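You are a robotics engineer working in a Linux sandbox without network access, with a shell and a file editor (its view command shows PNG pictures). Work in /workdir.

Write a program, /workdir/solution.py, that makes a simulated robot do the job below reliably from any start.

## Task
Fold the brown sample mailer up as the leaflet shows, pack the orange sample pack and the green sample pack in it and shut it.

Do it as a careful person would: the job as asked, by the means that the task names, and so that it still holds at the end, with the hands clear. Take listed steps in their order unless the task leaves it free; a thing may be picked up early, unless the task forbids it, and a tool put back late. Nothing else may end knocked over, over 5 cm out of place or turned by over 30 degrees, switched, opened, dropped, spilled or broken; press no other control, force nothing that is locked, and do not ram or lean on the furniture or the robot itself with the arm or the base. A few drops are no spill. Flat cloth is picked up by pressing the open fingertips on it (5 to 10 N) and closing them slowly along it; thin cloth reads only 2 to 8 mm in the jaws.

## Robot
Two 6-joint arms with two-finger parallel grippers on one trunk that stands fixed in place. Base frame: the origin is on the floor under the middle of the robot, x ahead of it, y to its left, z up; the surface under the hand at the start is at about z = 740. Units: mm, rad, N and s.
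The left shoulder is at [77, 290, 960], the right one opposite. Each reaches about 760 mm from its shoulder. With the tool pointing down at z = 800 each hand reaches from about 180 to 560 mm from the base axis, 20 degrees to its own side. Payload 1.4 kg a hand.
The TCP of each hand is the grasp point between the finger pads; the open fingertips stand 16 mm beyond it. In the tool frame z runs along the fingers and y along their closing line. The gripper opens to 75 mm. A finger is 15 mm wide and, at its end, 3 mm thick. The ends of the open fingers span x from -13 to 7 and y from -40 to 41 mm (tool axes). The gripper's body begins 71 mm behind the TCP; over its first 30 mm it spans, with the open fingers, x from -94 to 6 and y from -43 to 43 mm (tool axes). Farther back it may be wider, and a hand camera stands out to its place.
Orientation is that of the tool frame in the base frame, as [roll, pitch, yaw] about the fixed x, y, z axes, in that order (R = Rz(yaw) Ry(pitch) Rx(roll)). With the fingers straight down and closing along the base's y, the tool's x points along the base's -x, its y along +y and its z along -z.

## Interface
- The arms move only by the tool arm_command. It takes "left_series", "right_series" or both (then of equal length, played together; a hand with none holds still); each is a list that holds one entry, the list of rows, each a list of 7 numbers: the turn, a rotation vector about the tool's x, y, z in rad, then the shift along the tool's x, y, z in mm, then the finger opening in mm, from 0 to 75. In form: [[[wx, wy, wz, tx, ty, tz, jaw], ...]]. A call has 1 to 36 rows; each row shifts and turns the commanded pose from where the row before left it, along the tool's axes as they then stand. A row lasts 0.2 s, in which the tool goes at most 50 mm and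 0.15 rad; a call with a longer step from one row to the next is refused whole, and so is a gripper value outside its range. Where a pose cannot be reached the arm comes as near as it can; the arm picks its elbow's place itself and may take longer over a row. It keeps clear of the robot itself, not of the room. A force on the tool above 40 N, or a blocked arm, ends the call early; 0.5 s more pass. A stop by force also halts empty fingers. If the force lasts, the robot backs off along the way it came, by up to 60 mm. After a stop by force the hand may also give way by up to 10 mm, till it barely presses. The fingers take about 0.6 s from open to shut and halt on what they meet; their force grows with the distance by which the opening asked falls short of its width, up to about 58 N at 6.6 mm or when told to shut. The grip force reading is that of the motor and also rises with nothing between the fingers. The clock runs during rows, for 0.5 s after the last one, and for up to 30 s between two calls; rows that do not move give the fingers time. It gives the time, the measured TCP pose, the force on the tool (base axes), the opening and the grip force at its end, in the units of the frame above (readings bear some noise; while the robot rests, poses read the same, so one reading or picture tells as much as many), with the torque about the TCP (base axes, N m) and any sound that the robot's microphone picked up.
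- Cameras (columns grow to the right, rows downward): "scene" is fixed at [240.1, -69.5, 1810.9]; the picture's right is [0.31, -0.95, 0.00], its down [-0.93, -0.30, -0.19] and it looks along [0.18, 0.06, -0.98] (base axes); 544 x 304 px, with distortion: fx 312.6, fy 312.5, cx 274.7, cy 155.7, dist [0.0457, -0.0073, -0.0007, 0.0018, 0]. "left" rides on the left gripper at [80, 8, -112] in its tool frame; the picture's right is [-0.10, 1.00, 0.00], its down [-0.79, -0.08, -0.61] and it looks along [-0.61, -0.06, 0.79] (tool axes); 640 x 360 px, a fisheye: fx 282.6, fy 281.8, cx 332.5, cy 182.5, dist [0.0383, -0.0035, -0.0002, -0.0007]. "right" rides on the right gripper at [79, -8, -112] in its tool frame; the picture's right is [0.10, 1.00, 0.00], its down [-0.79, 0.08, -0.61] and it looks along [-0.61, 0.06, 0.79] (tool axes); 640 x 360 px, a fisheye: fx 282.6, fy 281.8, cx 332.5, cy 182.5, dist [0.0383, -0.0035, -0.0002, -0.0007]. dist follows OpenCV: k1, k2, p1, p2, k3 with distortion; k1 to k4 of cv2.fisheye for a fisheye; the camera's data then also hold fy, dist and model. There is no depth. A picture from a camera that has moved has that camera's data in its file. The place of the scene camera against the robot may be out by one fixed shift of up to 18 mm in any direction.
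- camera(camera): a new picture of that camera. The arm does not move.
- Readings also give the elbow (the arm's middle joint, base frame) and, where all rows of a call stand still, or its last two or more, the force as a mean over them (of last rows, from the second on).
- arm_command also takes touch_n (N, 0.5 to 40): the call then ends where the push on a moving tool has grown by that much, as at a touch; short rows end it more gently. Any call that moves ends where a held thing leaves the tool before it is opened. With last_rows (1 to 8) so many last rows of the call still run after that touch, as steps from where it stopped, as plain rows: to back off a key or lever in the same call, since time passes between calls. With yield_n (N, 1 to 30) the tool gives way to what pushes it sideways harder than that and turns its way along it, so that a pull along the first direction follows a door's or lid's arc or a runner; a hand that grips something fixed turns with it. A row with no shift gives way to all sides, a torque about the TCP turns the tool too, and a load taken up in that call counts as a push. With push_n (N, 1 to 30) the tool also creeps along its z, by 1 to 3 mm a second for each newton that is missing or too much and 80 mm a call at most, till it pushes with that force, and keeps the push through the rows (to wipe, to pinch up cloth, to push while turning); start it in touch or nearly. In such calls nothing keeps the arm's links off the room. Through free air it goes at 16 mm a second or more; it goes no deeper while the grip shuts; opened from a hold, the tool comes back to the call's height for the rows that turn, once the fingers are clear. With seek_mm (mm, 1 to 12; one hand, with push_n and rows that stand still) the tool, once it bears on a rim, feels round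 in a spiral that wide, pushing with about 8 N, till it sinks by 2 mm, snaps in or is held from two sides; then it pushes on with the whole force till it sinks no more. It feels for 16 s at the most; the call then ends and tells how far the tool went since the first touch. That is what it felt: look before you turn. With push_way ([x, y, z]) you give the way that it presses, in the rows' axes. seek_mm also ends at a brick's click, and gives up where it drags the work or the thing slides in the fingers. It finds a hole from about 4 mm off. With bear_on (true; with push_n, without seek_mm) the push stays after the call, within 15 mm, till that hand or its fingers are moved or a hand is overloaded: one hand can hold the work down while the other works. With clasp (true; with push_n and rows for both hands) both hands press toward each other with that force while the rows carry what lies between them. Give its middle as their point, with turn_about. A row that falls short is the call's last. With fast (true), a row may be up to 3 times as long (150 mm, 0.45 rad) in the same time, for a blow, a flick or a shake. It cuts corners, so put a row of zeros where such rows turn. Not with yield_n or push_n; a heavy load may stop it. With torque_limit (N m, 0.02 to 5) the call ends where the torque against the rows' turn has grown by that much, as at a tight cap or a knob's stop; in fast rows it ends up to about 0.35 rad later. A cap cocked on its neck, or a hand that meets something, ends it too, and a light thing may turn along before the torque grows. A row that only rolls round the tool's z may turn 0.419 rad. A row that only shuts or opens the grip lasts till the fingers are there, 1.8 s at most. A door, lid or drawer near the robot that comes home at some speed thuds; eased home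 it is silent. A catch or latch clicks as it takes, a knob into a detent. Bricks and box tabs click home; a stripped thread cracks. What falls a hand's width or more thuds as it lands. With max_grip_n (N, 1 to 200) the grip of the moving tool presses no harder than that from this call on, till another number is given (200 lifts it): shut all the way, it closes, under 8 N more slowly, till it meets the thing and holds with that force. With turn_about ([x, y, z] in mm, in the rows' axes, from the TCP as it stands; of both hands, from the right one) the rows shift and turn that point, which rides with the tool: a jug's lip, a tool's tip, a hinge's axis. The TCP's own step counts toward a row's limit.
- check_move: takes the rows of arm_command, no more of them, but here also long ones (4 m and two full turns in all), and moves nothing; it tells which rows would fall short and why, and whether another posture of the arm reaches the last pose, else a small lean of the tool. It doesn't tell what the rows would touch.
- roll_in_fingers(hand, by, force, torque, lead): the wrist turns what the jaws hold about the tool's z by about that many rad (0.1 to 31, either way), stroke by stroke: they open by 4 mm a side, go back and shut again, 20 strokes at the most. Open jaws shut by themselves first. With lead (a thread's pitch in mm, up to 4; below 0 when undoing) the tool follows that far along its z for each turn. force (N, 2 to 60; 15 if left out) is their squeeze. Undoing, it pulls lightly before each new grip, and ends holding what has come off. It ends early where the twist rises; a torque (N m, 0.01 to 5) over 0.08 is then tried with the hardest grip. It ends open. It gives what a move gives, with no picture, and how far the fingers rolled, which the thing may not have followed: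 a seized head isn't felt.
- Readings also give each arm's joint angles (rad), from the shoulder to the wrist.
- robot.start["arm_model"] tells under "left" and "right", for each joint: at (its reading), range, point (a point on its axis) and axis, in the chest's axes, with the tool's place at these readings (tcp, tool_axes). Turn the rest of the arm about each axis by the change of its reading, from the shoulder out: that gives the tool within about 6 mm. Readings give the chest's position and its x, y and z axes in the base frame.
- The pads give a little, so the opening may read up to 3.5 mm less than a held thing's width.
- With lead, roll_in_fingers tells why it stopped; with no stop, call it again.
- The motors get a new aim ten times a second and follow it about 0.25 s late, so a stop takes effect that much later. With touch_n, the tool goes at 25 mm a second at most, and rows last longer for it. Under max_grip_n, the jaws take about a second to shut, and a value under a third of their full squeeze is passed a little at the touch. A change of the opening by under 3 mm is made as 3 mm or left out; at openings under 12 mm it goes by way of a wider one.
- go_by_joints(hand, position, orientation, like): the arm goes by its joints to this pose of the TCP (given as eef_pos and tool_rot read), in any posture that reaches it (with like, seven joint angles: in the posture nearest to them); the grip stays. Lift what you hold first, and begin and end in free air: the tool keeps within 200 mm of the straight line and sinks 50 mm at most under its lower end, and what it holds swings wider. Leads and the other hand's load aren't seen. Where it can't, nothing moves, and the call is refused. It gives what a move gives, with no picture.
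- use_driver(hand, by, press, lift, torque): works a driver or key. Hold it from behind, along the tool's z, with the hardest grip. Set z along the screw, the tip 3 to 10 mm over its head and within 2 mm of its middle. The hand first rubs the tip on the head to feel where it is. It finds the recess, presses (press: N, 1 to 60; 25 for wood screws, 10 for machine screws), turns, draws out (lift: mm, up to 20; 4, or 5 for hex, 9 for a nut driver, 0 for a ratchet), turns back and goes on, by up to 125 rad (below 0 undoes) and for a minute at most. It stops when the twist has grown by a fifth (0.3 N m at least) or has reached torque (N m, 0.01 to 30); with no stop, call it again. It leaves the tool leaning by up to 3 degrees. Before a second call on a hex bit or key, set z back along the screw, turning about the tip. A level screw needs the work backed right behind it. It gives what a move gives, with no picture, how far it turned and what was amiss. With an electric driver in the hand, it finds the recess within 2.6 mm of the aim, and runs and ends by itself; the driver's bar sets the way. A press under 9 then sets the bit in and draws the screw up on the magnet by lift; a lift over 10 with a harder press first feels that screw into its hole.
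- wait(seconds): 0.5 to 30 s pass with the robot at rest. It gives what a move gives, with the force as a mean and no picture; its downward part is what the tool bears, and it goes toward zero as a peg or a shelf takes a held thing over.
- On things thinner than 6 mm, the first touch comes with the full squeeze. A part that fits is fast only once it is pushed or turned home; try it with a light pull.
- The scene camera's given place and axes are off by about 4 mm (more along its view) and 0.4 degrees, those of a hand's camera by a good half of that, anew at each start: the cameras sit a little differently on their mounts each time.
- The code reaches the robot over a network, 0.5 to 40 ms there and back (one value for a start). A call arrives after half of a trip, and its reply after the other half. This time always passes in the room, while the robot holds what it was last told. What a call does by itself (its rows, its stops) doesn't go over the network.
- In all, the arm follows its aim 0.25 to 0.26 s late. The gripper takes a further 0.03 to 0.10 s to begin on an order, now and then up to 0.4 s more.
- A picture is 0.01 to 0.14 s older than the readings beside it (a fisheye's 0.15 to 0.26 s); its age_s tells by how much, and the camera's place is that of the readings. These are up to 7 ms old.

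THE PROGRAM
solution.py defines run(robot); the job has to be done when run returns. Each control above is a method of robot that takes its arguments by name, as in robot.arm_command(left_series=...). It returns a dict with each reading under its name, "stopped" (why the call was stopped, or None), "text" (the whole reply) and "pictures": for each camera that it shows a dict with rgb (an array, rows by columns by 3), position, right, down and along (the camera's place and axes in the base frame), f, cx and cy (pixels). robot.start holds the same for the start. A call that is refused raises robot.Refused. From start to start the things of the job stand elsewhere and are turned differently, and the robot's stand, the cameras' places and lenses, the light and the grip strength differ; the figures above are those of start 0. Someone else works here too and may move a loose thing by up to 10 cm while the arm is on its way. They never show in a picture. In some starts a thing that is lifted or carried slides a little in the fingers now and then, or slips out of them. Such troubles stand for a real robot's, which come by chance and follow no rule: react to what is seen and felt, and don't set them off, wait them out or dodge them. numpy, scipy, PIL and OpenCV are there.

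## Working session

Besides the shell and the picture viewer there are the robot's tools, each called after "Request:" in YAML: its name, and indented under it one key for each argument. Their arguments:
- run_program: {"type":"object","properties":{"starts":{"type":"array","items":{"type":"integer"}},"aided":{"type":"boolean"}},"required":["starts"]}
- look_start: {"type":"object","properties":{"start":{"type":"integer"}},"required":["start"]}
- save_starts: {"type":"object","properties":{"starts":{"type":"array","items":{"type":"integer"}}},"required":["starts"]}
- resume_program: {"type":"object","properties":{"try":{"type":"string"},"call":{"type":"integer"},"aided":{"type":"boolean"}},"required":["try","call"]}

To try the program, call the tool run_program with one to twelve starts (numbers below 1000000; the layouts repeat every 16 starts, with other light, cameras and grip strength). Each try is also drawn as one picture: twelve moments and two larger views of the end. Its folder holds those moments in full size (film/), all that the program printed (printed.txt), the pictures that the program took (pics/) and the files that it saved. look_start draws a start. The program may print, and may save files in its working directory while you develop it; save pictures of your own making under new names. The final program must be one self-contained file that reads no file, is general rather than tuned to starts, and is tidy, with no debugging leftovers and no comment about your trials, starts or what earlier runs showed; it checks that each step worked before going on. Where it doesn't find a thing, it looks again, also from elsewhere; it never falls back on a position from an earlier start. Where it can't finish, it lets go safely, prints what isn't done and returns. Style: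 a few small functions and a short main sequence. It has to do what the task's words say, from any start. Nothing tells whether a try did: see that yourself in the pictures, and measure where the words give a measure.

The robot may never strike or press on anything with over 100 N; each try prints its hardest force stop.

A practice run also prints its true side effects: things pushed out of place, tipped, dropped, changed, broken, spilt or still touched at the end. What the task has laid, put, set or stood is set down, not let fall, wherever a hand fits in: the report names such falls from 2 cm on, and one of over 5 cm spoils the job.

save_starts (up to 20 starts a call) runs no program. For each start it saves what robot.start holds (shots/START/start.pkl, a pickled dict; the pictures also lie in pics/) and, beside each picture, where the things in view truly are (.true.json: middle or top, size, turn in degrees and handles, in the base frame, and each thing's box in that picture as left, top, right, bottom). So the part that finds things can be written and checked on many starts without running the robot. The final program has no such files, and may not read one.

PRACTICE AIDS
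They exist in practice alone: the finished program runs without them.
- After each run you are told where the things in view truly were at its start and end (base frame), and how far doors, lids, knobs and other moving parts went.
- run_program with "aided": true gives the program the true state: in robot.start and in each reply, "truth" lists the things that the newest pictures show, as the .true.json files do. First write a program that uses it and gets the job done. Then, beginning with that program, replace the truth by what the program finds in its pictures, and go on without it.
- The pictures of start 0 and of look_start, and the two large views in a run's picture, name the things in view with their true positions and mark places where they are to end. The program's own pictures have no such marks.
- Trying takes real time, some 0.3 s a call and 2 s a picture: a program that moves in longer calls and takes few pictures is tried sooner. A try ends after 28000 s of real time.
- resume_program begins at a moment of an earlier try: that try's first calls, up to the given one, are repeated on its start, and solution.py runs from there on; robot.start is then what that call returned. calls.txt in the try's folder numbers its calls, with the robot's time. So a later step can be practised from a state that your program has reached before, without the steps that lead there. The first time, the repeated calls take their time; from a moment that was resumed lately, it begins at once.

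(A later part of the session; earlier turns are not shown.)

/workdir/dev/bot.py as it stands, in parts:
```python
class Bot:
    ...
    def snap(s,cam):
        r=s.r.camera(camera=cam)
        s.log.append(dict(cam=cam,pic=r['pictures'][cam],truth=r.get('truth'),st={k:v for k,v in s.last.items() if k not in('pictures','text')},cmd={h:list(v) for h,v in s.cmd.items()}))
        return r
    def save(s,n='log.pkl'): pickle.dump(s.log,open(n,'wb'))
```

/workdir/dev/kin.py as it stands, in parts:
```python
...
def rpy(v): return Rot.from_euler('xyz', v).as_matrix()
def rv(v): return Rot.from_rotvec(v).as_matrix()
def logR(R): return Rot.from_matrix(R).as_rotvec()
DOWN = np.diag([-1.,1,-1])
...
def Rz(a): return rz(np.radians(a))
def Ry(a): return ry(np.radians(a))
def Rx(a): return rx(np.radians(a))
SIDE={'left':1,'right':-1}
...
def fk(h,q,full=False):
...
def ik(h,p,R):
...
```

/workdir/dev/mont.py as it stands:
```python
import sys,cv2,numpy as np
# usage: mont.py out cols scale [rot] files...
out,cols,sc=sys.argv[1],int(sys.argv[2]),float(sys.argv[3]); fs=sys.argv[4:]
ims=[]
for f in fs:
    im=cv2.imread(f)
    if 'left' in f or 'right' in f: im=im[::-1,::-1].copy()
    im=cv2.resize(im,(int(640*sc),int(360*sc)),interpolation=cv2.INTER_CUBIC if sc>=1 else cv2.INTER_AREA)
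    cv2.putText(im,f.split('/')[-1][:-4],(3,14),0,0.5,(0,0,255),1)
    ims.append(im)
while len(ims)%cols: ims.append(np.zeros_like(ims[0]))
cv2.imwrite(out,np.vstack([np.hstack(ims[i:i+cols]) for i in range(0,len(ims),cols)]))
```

View /workdir/v/a.png

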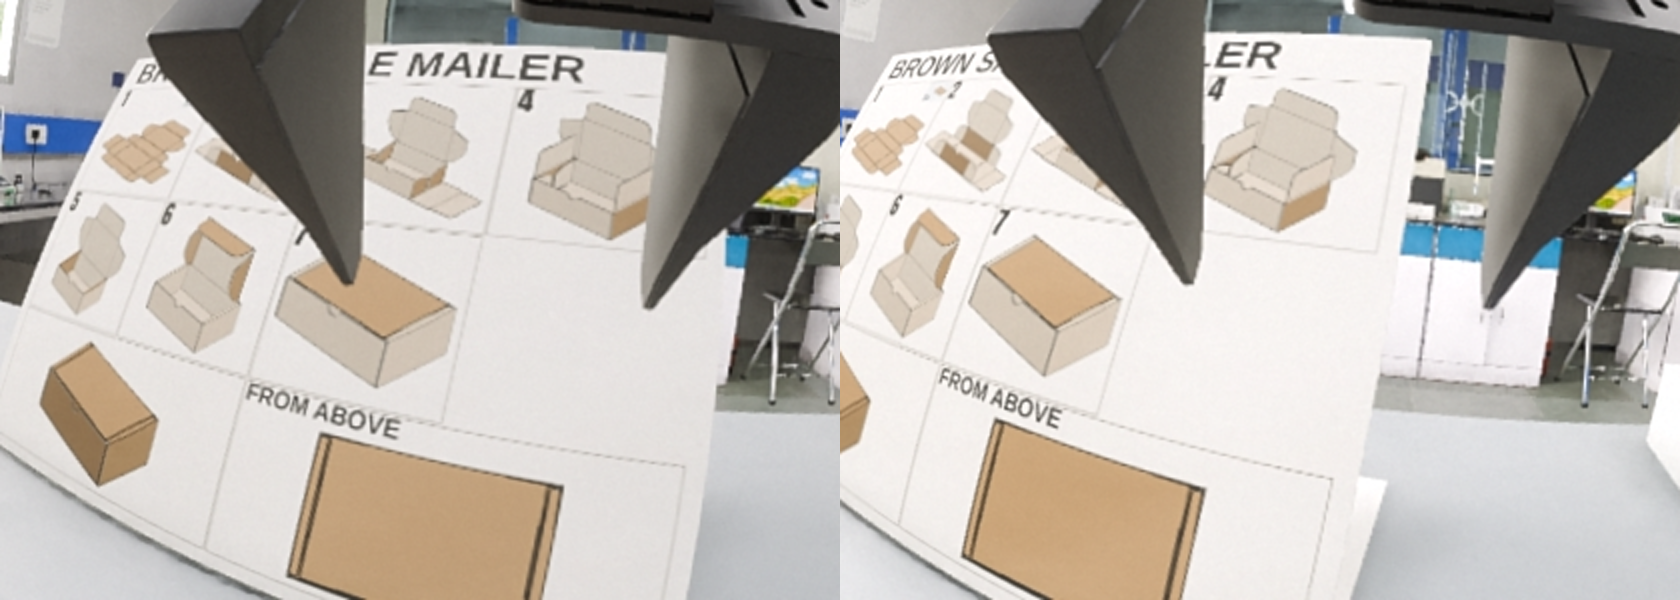

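```bash
cd /workdir; P=runs/003_start0/pics; python3 dev/mont.py v/a.png 3 0.85 $P/0{03,06,08,10,12,15,17,20,22}_right.png; python3 dev/mont.py v/b.png 2 1.3 $P/0{77,80,84,87,91,94}_right.png
```

```text
(no output)
```

View /workdir/v/a.png

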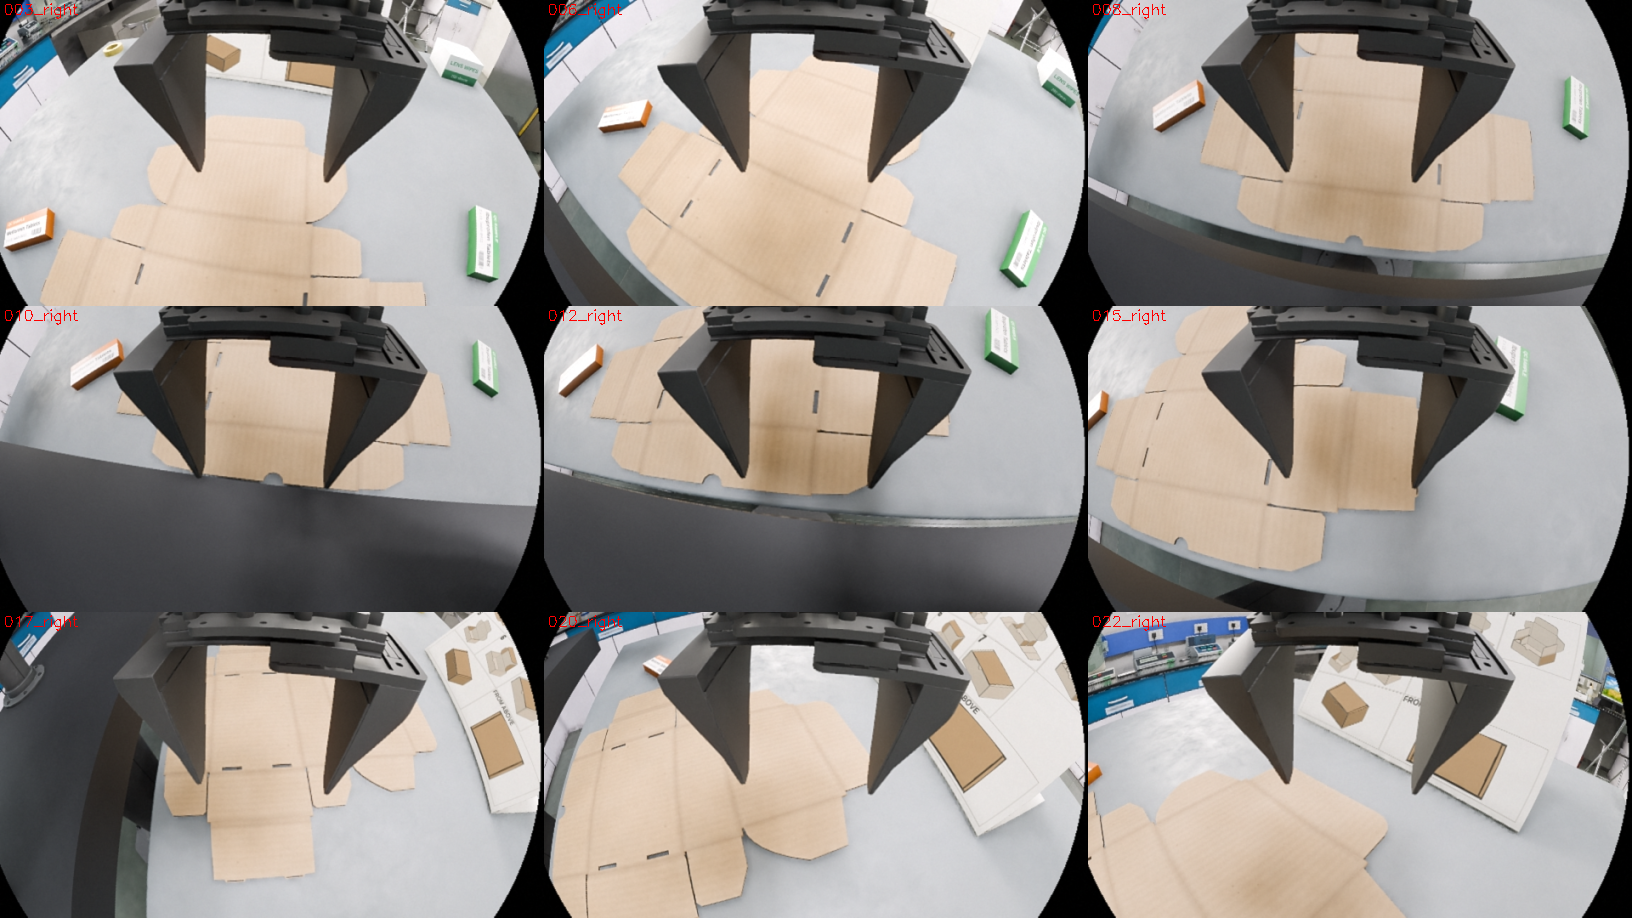

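View /workdir/v/b.png

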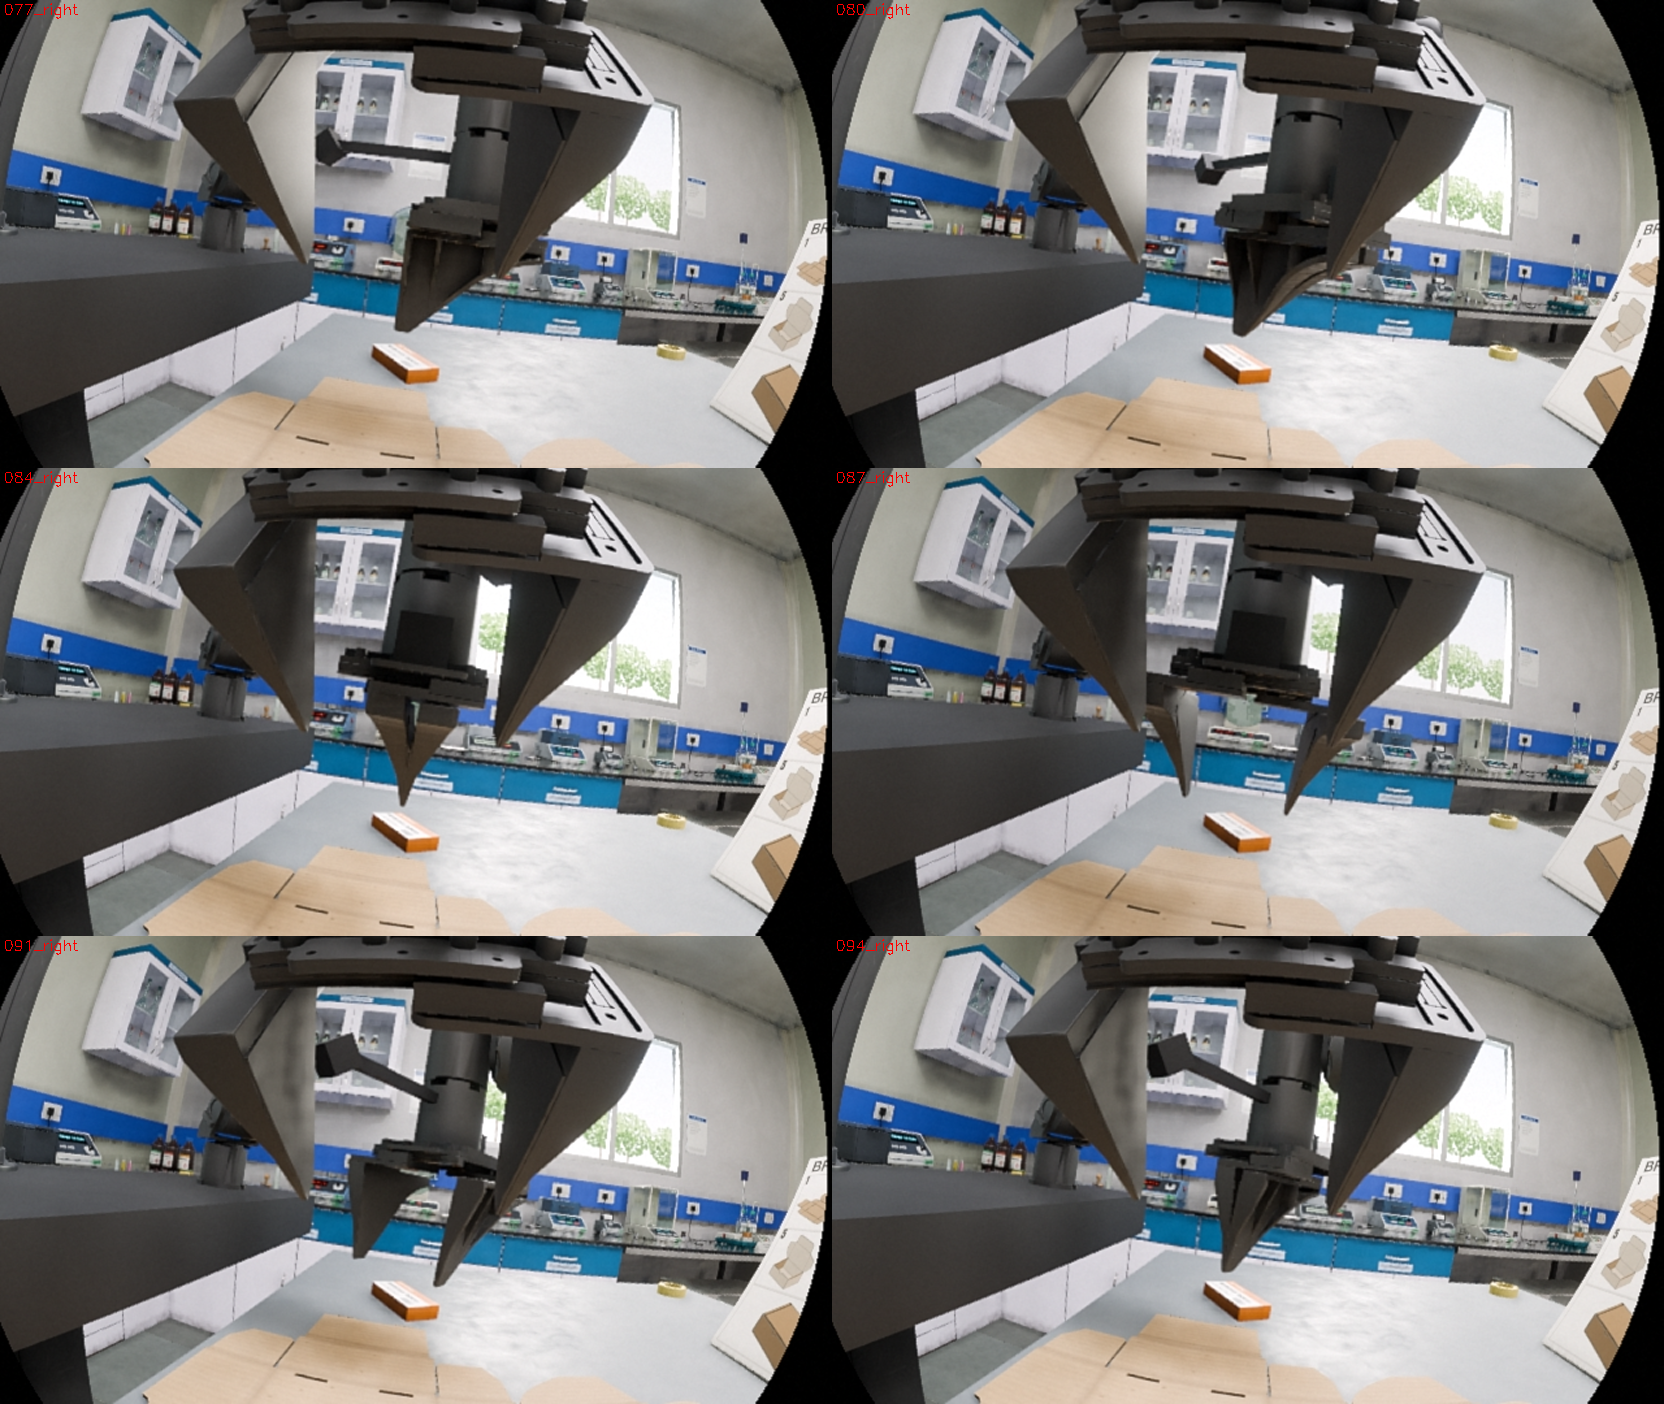

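```bash
cd /workdir; cat > dev/cam.py <<'EOF'
def cam_pose(pic):
    R=np.array([pic['right'],pic['down'],pic['along']],float).T
    u,_,v=np.linalg.svd(R)
    return np.array(pic['position'],float),u@v
def project(pic,pose,P):
    X=(np.asarray(P,float)-pose[0])@pose[1]; k=pic['dist']
    if pic['model']=='fisheye':
        r=np.hypot(X[...,0],X[...,1])+1e-9; t=np.arctan2(r,X[...,2]); t2=np.minimum(t,1.6)**2
        g=t*(1+t2*(k[0]+t2*(k[1]+t2*(k[2]+t2*k[3]))))/r; x,y=X[...,0]*g,X[...,1]*g
    else:
        z=np.maximum(X[...,2],1); a,b=X[...,0]/z,X[...,1]/z; r2=np.minimum(a*a+b*b,3)
        g=1+r2*(k[0]+r2*(k[1]+r2*k[4]))
        x=a*g+2*k[2]*a*b+k[3]*(r2+2*a*a); y=b*g+k[2]*(r2+2*b*b)+2*k[3]*a*b
    return np.stack([x*pic['f']+pic['cx'],y*pic['fy']+pic['cy']],-1)
def rays(pic,pose,uv):
    K=np.array([[pic['f'],0,pic['cx']],[0,pic['fy'],pic['cy']],[0,0,1]]); uv=np.asarray(uv,float).reshape(-1,1,2)
    f=cv2.fisheye.undistortPoints if pic['model']=='fisheye' else cv2.undistortPoints
    x=f(uv,K,np.array(pic['dist'],float)).reshape(-1,2); d=np.c_[x,np.ones(len(x))]@pose[1].T
    return d/np.linalg.norm(d,axis=1)[:,None]
def on_plane(pic,pose,uv,z):
    d=rays(pic,pose,uv); return pose[0]+d*((z-pose[0][2])/d[:,2])[:,None]
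def ortho(pic,pose,x0,x1,y0,y1,z,res):
    X,Y=np.meshgrid(np.arange(x1,x0,-res),np.arange(y1,y0,-res),indexing='ij')
    uv=project(pic,pose,np.stack([X,Y,X*0+z],-1)).astype(np.float32)
    return cv2.remap(pic['rgb'],uv[...,0],uv[...,1],cv2.INTER_CUBIC)
EOF
python3 - <<'EOF'
exec(open('dev/kin.py').read());exec(open('dev/cam.py').read())
L=pickle.load(open('runs/003_start0/log.pkl','rb'))
ims=[]
for i in [0,1,2,6,7,13,14,22]:
    pic=L[i]['pic']; p,R=cam_pose(pic); B=Rz(0.45); pose=((p-[307,-7,740])@B,B.T@R)
    im=ortho(pic,pose,-160,330,-260,260,3,1.25)[:,:,::-1].copy()
    f=lambda u,v:(int((260-v)/1.25),int((330-u)/1.25))
    for a,b in [((-61.5,-98),(61.5,98)),((-124,-150),(124.6,150)),((-60,-230),(60,230)),((124.6,-86.7),(301,86.7))]: cv2.rectangle(im,f(*a),f(*b),(255,0,0),1)
    ims.append(im)
cv2.imwrite('v/a.png',np.vstack([np.hstack(ims[:4]),np.hstack(ims[4:])]))
EOF
```

```text
(no output)
```

View /workdir/v/a.png

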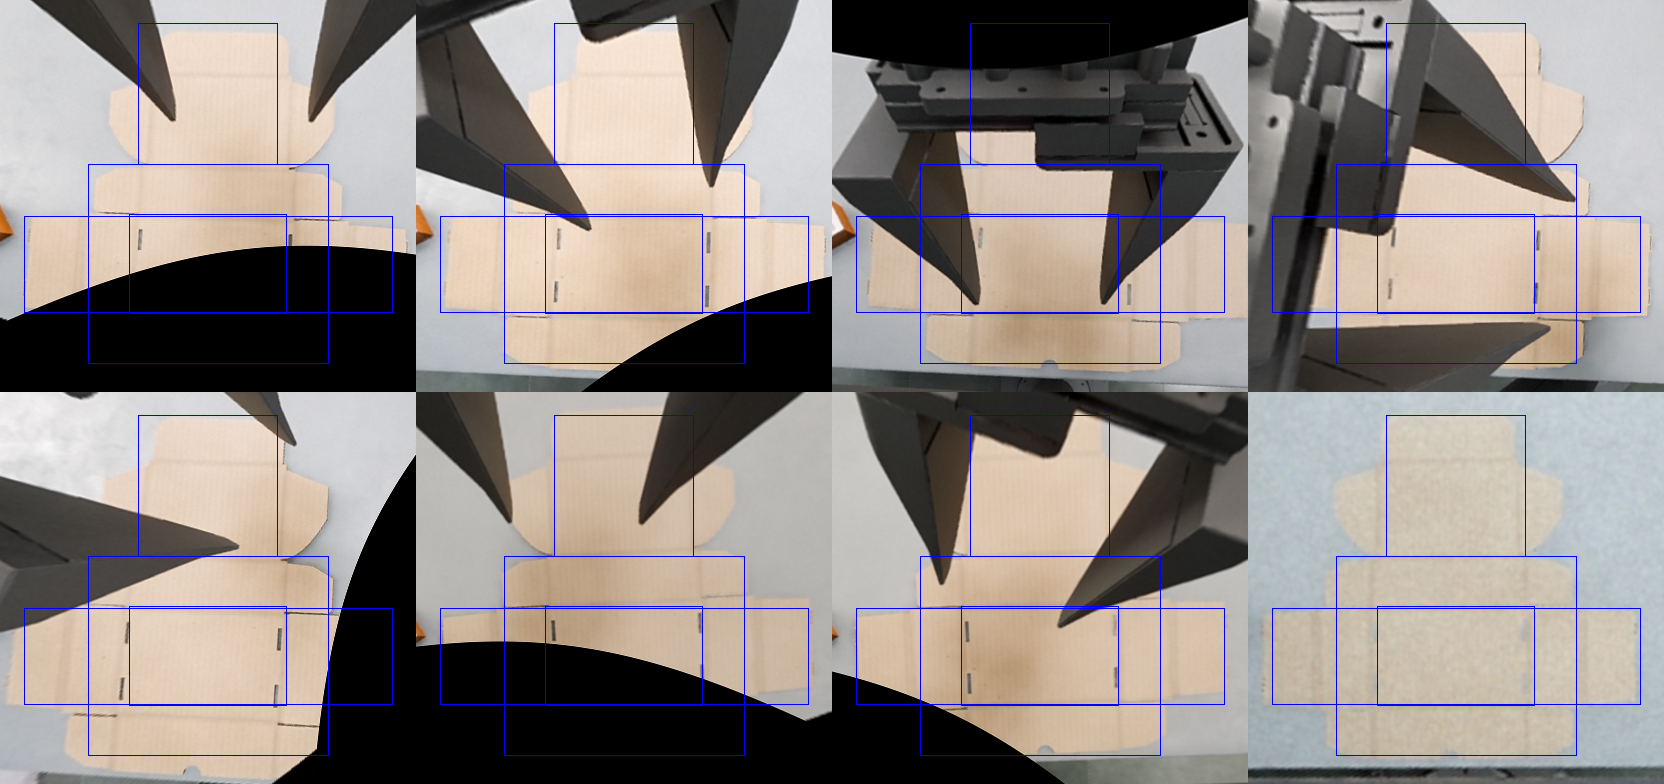

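```bash
cd /workdir; cat > dev/fit0.py <<'EOF'
from scipy.optimize import least_squares
from scipy.ndimage import map_coordinates
def warmth(pic):
    c=cv2.GaussianBlur(pic['rgb'].astype(np.float32),(0,0),0.7)
    return c[...,0]-c[...,2], c.mean(2)
def samples(poly,step=5,counts=None):
    P=[];N=[];cs=[]
    for i,(a,b) in enumerate(zip(poly,np.roll(poly,-1,0))):
        L=np.linalg.norm(b-a); n=int(L//step) if counts is None else counts[i]; cs.append(n)
        for t in (np.arange(n)+.5)/max(n,1): P.append([*(a+t*(b-a)),0]); N.append([-(b-a)[1]/L,(b-a)[0]/L,0])
    return np.array(P),np.array(N),cs
def find_edges(pic,W,G,pose,P,N,reach):
    uv=project(pic,pose,P); T=np.cross(N,[0,0,1.]); t=project(pic,pose,P+T)-uv
    n=np.c_[-t[:,1],t[:,0]]; n/=np.linalg.norm(n,axis=1)[:,None]; n*=np.sign(((project(pic,pose,P+N)-uv)*n).sum(1))[:,None]
    s=np.arange(-reach-3,reach+3.01,.5); X=uv[:,None]+n[:,None]*s[None,:,None]
    w=map_coordinates(W,[X[...,1],X[...,0]],order=1,cval=np.nan); g=map_coordinates(G,[X[...,1],X[...,0]],order=1,cval=0)
    sc=(w[:,3:-9]+w[:,5:-7]+w[:,4:-8]-w[:,9:-3]-w[:,8:-4]-w[:,7:-5])/3
    ok=(g[:,:-12]>110)&(g[:,12:]>110)
    sc=np.nan_to_num(sc)*ok; k=sc[:,1:-1].argmax(1)+1; i=np.arange(len(P))
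    a,b,c=sc[i,k-1],sc[i,k],sc[i,k+1]; off=s[6:-6][k]+.25*np.clip((c-a)/np.maximum(2*b-a-c,1e-6),-1,1)
    good=(b>14)&(b>=a)&(b>=c)&(a>0)&(c>0)
    return uv+n*off[:,None],n,good
def fit_pose(pic,pose,P,N,reaches=(25,15,8,4,3)):
    W,G=warmth(pic)
    for reach in reaches:
        e,n,g=find_edges(pic,W,G,pose,P,N,reach)
        f=lambda x:np.r_[((project(pic,(pose[0]+x[:3],rv(x[3:]/300)@pose[1]),P[g])-e[g])*n[g]).sum(1),x*0.02]
        r=least_squares(f,np.zeros(6),loss='cauchy',f_scale=reach/6); x=r.x
        pose=(pose[0]+x[:3],rv(x[3:]/300)@pose[1])
    return pose,e,n,g,r.fun[:-6]
EOF
cat > dev/t1.py <<'EOF'
for f in ('kin','cam','fit0'): exec(open(f'dev/{f}.py').read())
L=pickle.load(open('runs/003_start0/log.pkl','rb'))
half=np.array([(-113,4),(-117,9),(-124,11),(-124,95),(-122,128),(-108,150),(-67,150),(-63.5,146),(-61,147),(-61,168),(-58.5,168.1),(-58.5,228),(58.5,228),(58.5,168.1),(61,168),(61,147),(63.5,146),(67,150),(108,150),(122,128),(124,95),(126,96),(134,115),(150,133),(177,142),(215,142),(238,105),(240,87),(246,83),(285,81),(296,74),(300,62)],float)
full=lambda h:np.r_[h,h[::-1]*[1,-1]]
P,N,cs=samples(full(half)); P[:,2]=3
idx=[0,1,2,5,6,7,13,14,15,18,19,20]; poses={}
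B=Rz(0.45)
for i in idx:
    pic=L[i]['pic']; p,R=cam_pose(pic); p0=((p-[307,-7,740])@B,B.T@R)
    pose,e,n,g,res=fit_pose(pic,p0,P,N); poses[i]=pose
    print(i,g.sum(),np.median(abs(res)).round(2),pose[0]-p0[0],np.degrees(logR(pose[1]@p0[1].T)))
st=[]
for i in idx:
    pic=L[i]['pic']; im=ortho(pic,poses[i],-140,320,-250,250,3,0.4).astype(np.float32)
    m=cv2.morphologyEx((im.mean(2)>120).astype(np.uint8),cv2.MORPH_CLOSE,np.ones((21,21))); m=cv2.erode(m,np.ones((15,15)))
    im[m==0]=np.nan; st+=[im[:,:625],im[:,:-626:-1]]
im=np.nan_to_num(np.nanmean(st,0)); im=np.clip((im-120)*2,0,255).astype(np.uint8)[:,:,::-1].copy()
f=lambda u,v:(int((250-v)/.4),int((320-u)/.4))
for u in range(-140,321,20):
    cv2.putText(im,str(u),f(u,250),0,.4,(0,0,0))
    for v in range(0,250,20): cv2.circle(im,f(u,v),1,(0,0,0),-1)
for v in range(0,250,20): cv2.putText(im,str(v),f(312,v+4),0,.4,(0,0,0))
cv2.polylines(im,[np.array([f(*p) for p in half])],False,(255,0,0),1)
cv2.imwrite('v/a.png',im)
EOF
python3 dev/t1.py
```

```text
0 150 0.38 [ -2.44   2.24 -12.69] [ 1.46 -2.66  2.17]
1 172 0.65 [ -4.54   0.69 -13.61] [ 1.84 -2.59  2.13]
2 163 0.41 [-17.51   3.05 -16.1 ] [ 2.08 -4.43  2.2 ]
5 213 0.49 [ -9.24   5.73 -10.43] [ 0.93 -3.86  1.46]
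6 144 0.41 [-1.14 13.16 -0.42] [-0.17 -1.66  1.5 ]
7 164 0.25 [-1.69  3.15 -8.59] [ 0.84 -2.88  2.42]
13 150 0.51 [ 6.32  4.58 -2.05] [-0.19  0.86 -3.1 ]
14 147 0.47 [ 3.   -1.47 -0.36] [ 0.52  0.16 -2.81]
15 152 0.49 [-0.25  0.5  -4.19] [-0.24 -0.83 -2.49]
18 192 0.5 [ 1.91 -1.44  3.75] [-0.98 -0.   -1.87]
19 112 0.4 [10.24 -8.42  6.74] [ 1.52  1.78 -2.37]
20 168 0.33 [11.32 -3.39  0.7 ] [ 0.66  1.16 -3.28]
```

View /workdir/v/a.png

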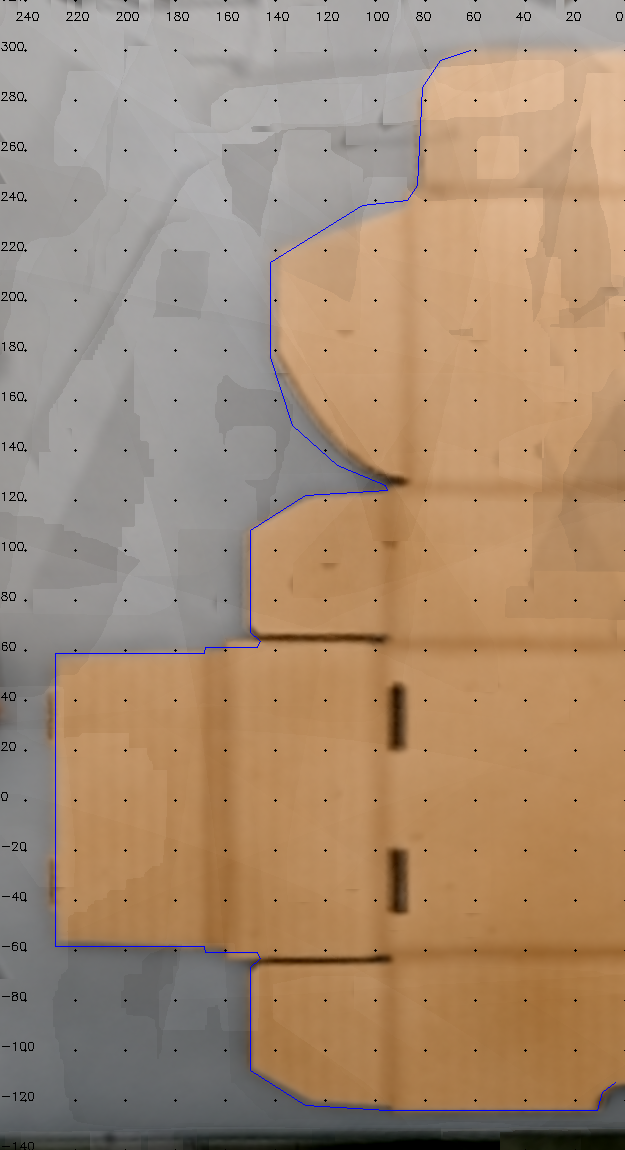

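```bash
cd /workdir; cat > dev/t2.py <<'EOF'
for f in ('kin','cam','fit0'): exec(open(f'dev/{f}.py').read())
L=pickle.load(open('runs/003_start0/log.pkl','rb'))
half=np.array([(-113,4),(-117,9),(-124,11),(-124,94),(-121.5,128),(-107,150),(-68,150),(-65,146),(-63,147),(-63,160),(-58.5,160.1),(-58.5,228),(58.5,228),(58.5,160.1),(63,160),(63,147),(65,146),(68,150),(107,150),(121.5,128),(124,94),(129,97),(138,112),(158,128),(181,140),(216,140),(237,87),(244,84),(285,82),(296,75),(300.5,62)],float)
full=lambda h:np.r_[h,h[::-1]*[1,-1]]
P,N,cs=samples(full(half),4); P[:,2]=3
B=Rz(0.45); C=np.array([307,-6.8,740])
for h,idx in (('right',[0,1,2,3,4,5,6,7,8]),('left',range(13,22))):
  obs=[]
  for i in idx:
    pic=L[i]['pic']; p,R=cam_pose(pic); p0=((p-C)@B,B.T@R)
    pose,e,n,g,res=fit_pose(pic,p0,P,N)
    st=L[i]['st']; tp,tR=np.array(st[h+'_eef_pos']),rpy(st[h+'_tool_rot'])
    mp,mR=(p-tp)@tR,tR.T@R
    Rt=B@pose[1]@mR.T; pt=B@pose[0]+C-Rt@mp
    print(i,g.sum(),np.median(abs(res)).round(2),'tcp err',pt-tp,np.degrees(logR(Rt@tR.T)),'mount',mp,np.degrees(logR(mR)))
    obs.append((pic,ik(h,tp,tR)[0],mp,mR,e[g],n[g],P[g]))
  def cp(x,q,mp,mR):
    p,R=fk(h,q+np.radians(x[:6])); return ((p+R@(mp+x[6:9])-C)@B,B.T@R@rv(np.radians(x[9:12]))@mR)
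  def f(x,sep=False):
    r=[((project(pic,cp(x,q,mp,mR),Pg)-e)*n).sum(1) for pic,q,mp,mR,e,n,Pg in obs]
    return r if sep else np.r_[np.concatenate(r),x[6:9]*1,x[9:12]*10]
  x=least_squares(f,np.zeros(12),loss='soft_l1').x; print(x,[np.median(abs(r)).round(2) for r in f(x,True)])
  for pic,q,*_ in obs: print(fk(h,q+np.radians(x[:6]))[0]-fk(h,q)[0],end=' ')
  print()
EOF
python3 dev/t2.py
```

```text
0 238 0.49 tcp err [ 0.27  9.96 -7.95] [ 1.05 -2.91  2.04] mount [  79.95   -9.38 -112.17] [-30.57 -27.65  81.08]
1 229 0.47 tcp err [-0.39 10.79 -9.16] [ 1.13 -2.49  1.97] mount [  80.54   -8.99 -111.54] [-30.7  -27.67  81.14]
2 215 0.36 tcp err [ -7.42   8.9  -13.12] [ 2.18 -4.34  2.14] mount [  80.01   -9.28 -111.78] [-30.55 -27.67  81.08]
3 115 0.47 tcp err [ -8.37   9.59 -14.31] [ 1.93 -3.23  2.07] mount [  79.77   -9.42 -111.79] [-30.59 -27.65  81.14]
4 167 0.31 tcp err [ -3.28   6.33 -11.85] [ 2.23 -2.87  1.52] mount [  79.82   -9.29 -111.73] [-30.62 -27.7   81.08]
5 282 0.48 tcp err [-0.09  8.48 -7.22] [ 0.94 -3.29  1.24] mount [  80.15   -9.01 -111.59] [-30.57 -27.71  81.13]
6 208 0.42 tcp err [ 0.11 12.44 -1.93] [ 0.15 -1.82  1.43] mount [  81.26   -7.53 -111.71] [-30.65 -27.74  81.07]
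7 245 0.24 tcp err [ 1.25  8.89 -5.26] [ 0.58 -2.8   2.51] mount [  81.25   -8.24 -111.57] [-30.67 -27.69  81.09]
8 147 0.26 tcp err [-3.44  7.4  -0.77] [-0.31 -3.16  1.95] mount [  80.81   -8.95 -112.25] [-30.59 -27.71  81.06]
[ 0.49  0.55  0.48 -2.85 -0.55 -1.44  4.7   4.25  3.07  0.54 -1.07 -0.04] [np.float64(0.8), np.float64(0.8), np.float64(0.89), np.float64(2.68), np.float64(0.99), np.float64(1.38), np.float64(0.95), np.float64(0.62), np.float64(1.41)]
[ 4.89  8.18 -7.09] [ 4.07  7.95 -8.39] [ 1.92  6.86 -8.56] [ 0.69  6.29 -7.49] [ 2.11  4.87 -7.63] [ 4.14  4.18 -8.79] [ 5.9   7.92 -7.31] [ 6.85  8.39 -7.76] [ 5.66  8.14 -5.22] 
13 221 0.49 tcp err [ 2.31 -0.86 -3.73] [-0.01  0.53 -2.93] mount [  80.66    8.72 -112.26] [-28.47 -31.26  91.84]
14 199 0.48 tcp err [ 3.77 -1.02 -2.01] [ 0.19  1.   -2.67] mount [  80.84    8.67 -111.63] [-28.37 -31.33  91.83]
15 193 0.49 tcp err [ 1.48 -1.11 -3.63] [-0.23 -0.75 -2.47] mount [  80.67    9.05 -111.42] [-28.47 -31.4   91.79]
16 163 0.48 tcp err [ 1.62  1.47 -6.  ] [-0.42 -0.56 -2.34] mount [  80.32    8.8  -111.51] [-28.48 -31.28  91.74]
17 162 0.28 tcp err [3.48 3.49 1.6 ] [-0.94  0.81 -2.09] mount [  80.48    8.84 -111.46] [-28.47 -31.32  91.78]
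18 258 0.55 tcp err [ 2.17 -4.01  4.74] [-0.96  0.51 -1.71] mount [  80.53    9.01 -111.48] [-28.48 -31.33  91.8 ]
19 158 0.41 tcp err [ 3.32 -3.86  3.61] [ 1.03  1.64 -2.3 ] mount [  80.6     6.95 -112.03] [-28.32 -31.31  91.76]
20 252 0.37 tcp err [ 2.29 -2.6   0.25] [ 0.65  0.79 -3.01] mount [  81.07    7.35 -111.94] [-28.34 -31.37  91.76]
21 153 0.34 tcp err [-1.95  1.89 -2.84] [ 1.52  0.56 -2.79] mount [  80.92    8.16 -112.43] [-28.43 -31.34  91.76]
[-0.13  1.58  0.21 -0.93 -0.45 -2.87 -1.23 -0.29 -9.89  0.02 -0.01 -0.  ] [np.float64(0.71), np.float64(0.84), np.float64(0.86), np.float64(1.16), np.float64(0.53), np.float64(2.21), np.float64(0.84), np.float64(0.98), np.float64(0.79)]
[  0.84   1.27 -12.02] [  1.21   1.1  -11.14] [  0.33   1.35 -10.42] [-0.27  1.85 -9.05] [-1.57  2.54 -7.32] [-1.8   2.04 -8.05] [ 2.27 -0.51 -8.94] [  1.83   0.77 -13.57] [  0.14   2.19 -14.32] 
```

```bash
cd /workdir; cat >> dev/bot.py <<'EOF'
    def play(s, paths, **kw):
        n=max(len(v) for v in paths.values())
        for k in range(0,n,36):
            args={}
            for h,path in paths.items():
                rows=[]
                for i in range(k,min(n,k+36)):
                    p,R,j=path[min(i,len(path)-1)]; p0,R0,_=s.cmd[h]
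                    rows.append([*map(float,logR(R0.T@R)),*map(float,R0.T@(p-p0)),float(j)]); s.cmd[h]=[np.array(p,float),R,j]
                    q,m=ik(h,p,R)
                    if m<0.01: print('LIMIT',h,i,n,q,m)
                args[h+'_series']=[rows]
            s.last=s.r.arm_command(**args,**kw)
            if s.last['stopped']: print('STOPPED',s.last['stopped']); break
        return s.last
    def jpath(s,h,p,R,j,still=0):
        q0=ik(h,*s.cmd[h][:2])[0]; q1=ik(h,p,R)[0]
        for n in range(1,200):
            T=[fk(h,q0+(q1-q0)*i/n) for i in range(n+1)]
            if all(np.linalg.norm(a[0]-b[0])<45 and np.linalg.norm(logR(a[1].T@b[1]))<0.14 for a,b in zip(T,T[1:])): break
        return [(*t,j) for t in T[1:]]+[(*T[-1],j)]*still
EOF
cat dev/kin.py dev/bot.py > solution.py; cat >> solution.py <<'EOF'
def run(robot):
    b=Bot(robot); rng=np.random.default_rng(1)
    m=[t for t in robot.start['truth'] if t['name']=='brown sample mailer'][0]
    c=np.array(m['centre'])+Rz(m['yaw']+90)@[50,0,0]
    b.play({h:b.jpath(h,[300,400*SIDE[h],960],DOWN,75) for h in SIDE})
    b.snap('scene')
    for h in SIDE:
        s=SIDE[h]; poses=[]
        while len(poses)<22:
            R=Rz(rng.uniform(-130,130))@Ry(rng.uniform(-30,25))@Rx(rng.uniform(-30,30))@DOWN
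            d=R@np.array([-.42,0,.9]); cam=c+np.r_[rng.normal(0,25,2),0]-d*rng.uniform(230,380)
            p=cam-R@[80,0,-112]
            if p[2]>840 and cam[0]>180 and p[0]>230 and p[0]<560 and ik(h,p,R)[1]>0.15: poses.append((p,R))
        poses.sort(key=lambda t:ik(h,*t)[0][5])
        q=ik(h,*poses[11])[0]
        for p,R in poses:
            b.play({h:b.jpath(h,p,R,75,3)}); b.snap(h)
        for dq in ([1,1,1,1,1,1],[-1,-1,-1,-1,-1,-1],[1,-1,1,-1,1,-1],[-1,1,-1,1,-1,1]):
            b.play({h:b.jpath(h,*fk(h,q+0.06*np.array(dq)),75)})
            b.play({h:b.jpath(h,*fk(h,q),75,3)}); b.snap(h)
        b.play({h:b.jpath(h,[300,400*s,960],DOWN,75)})
    b.save()
EOF
```

```text
(no output)
```

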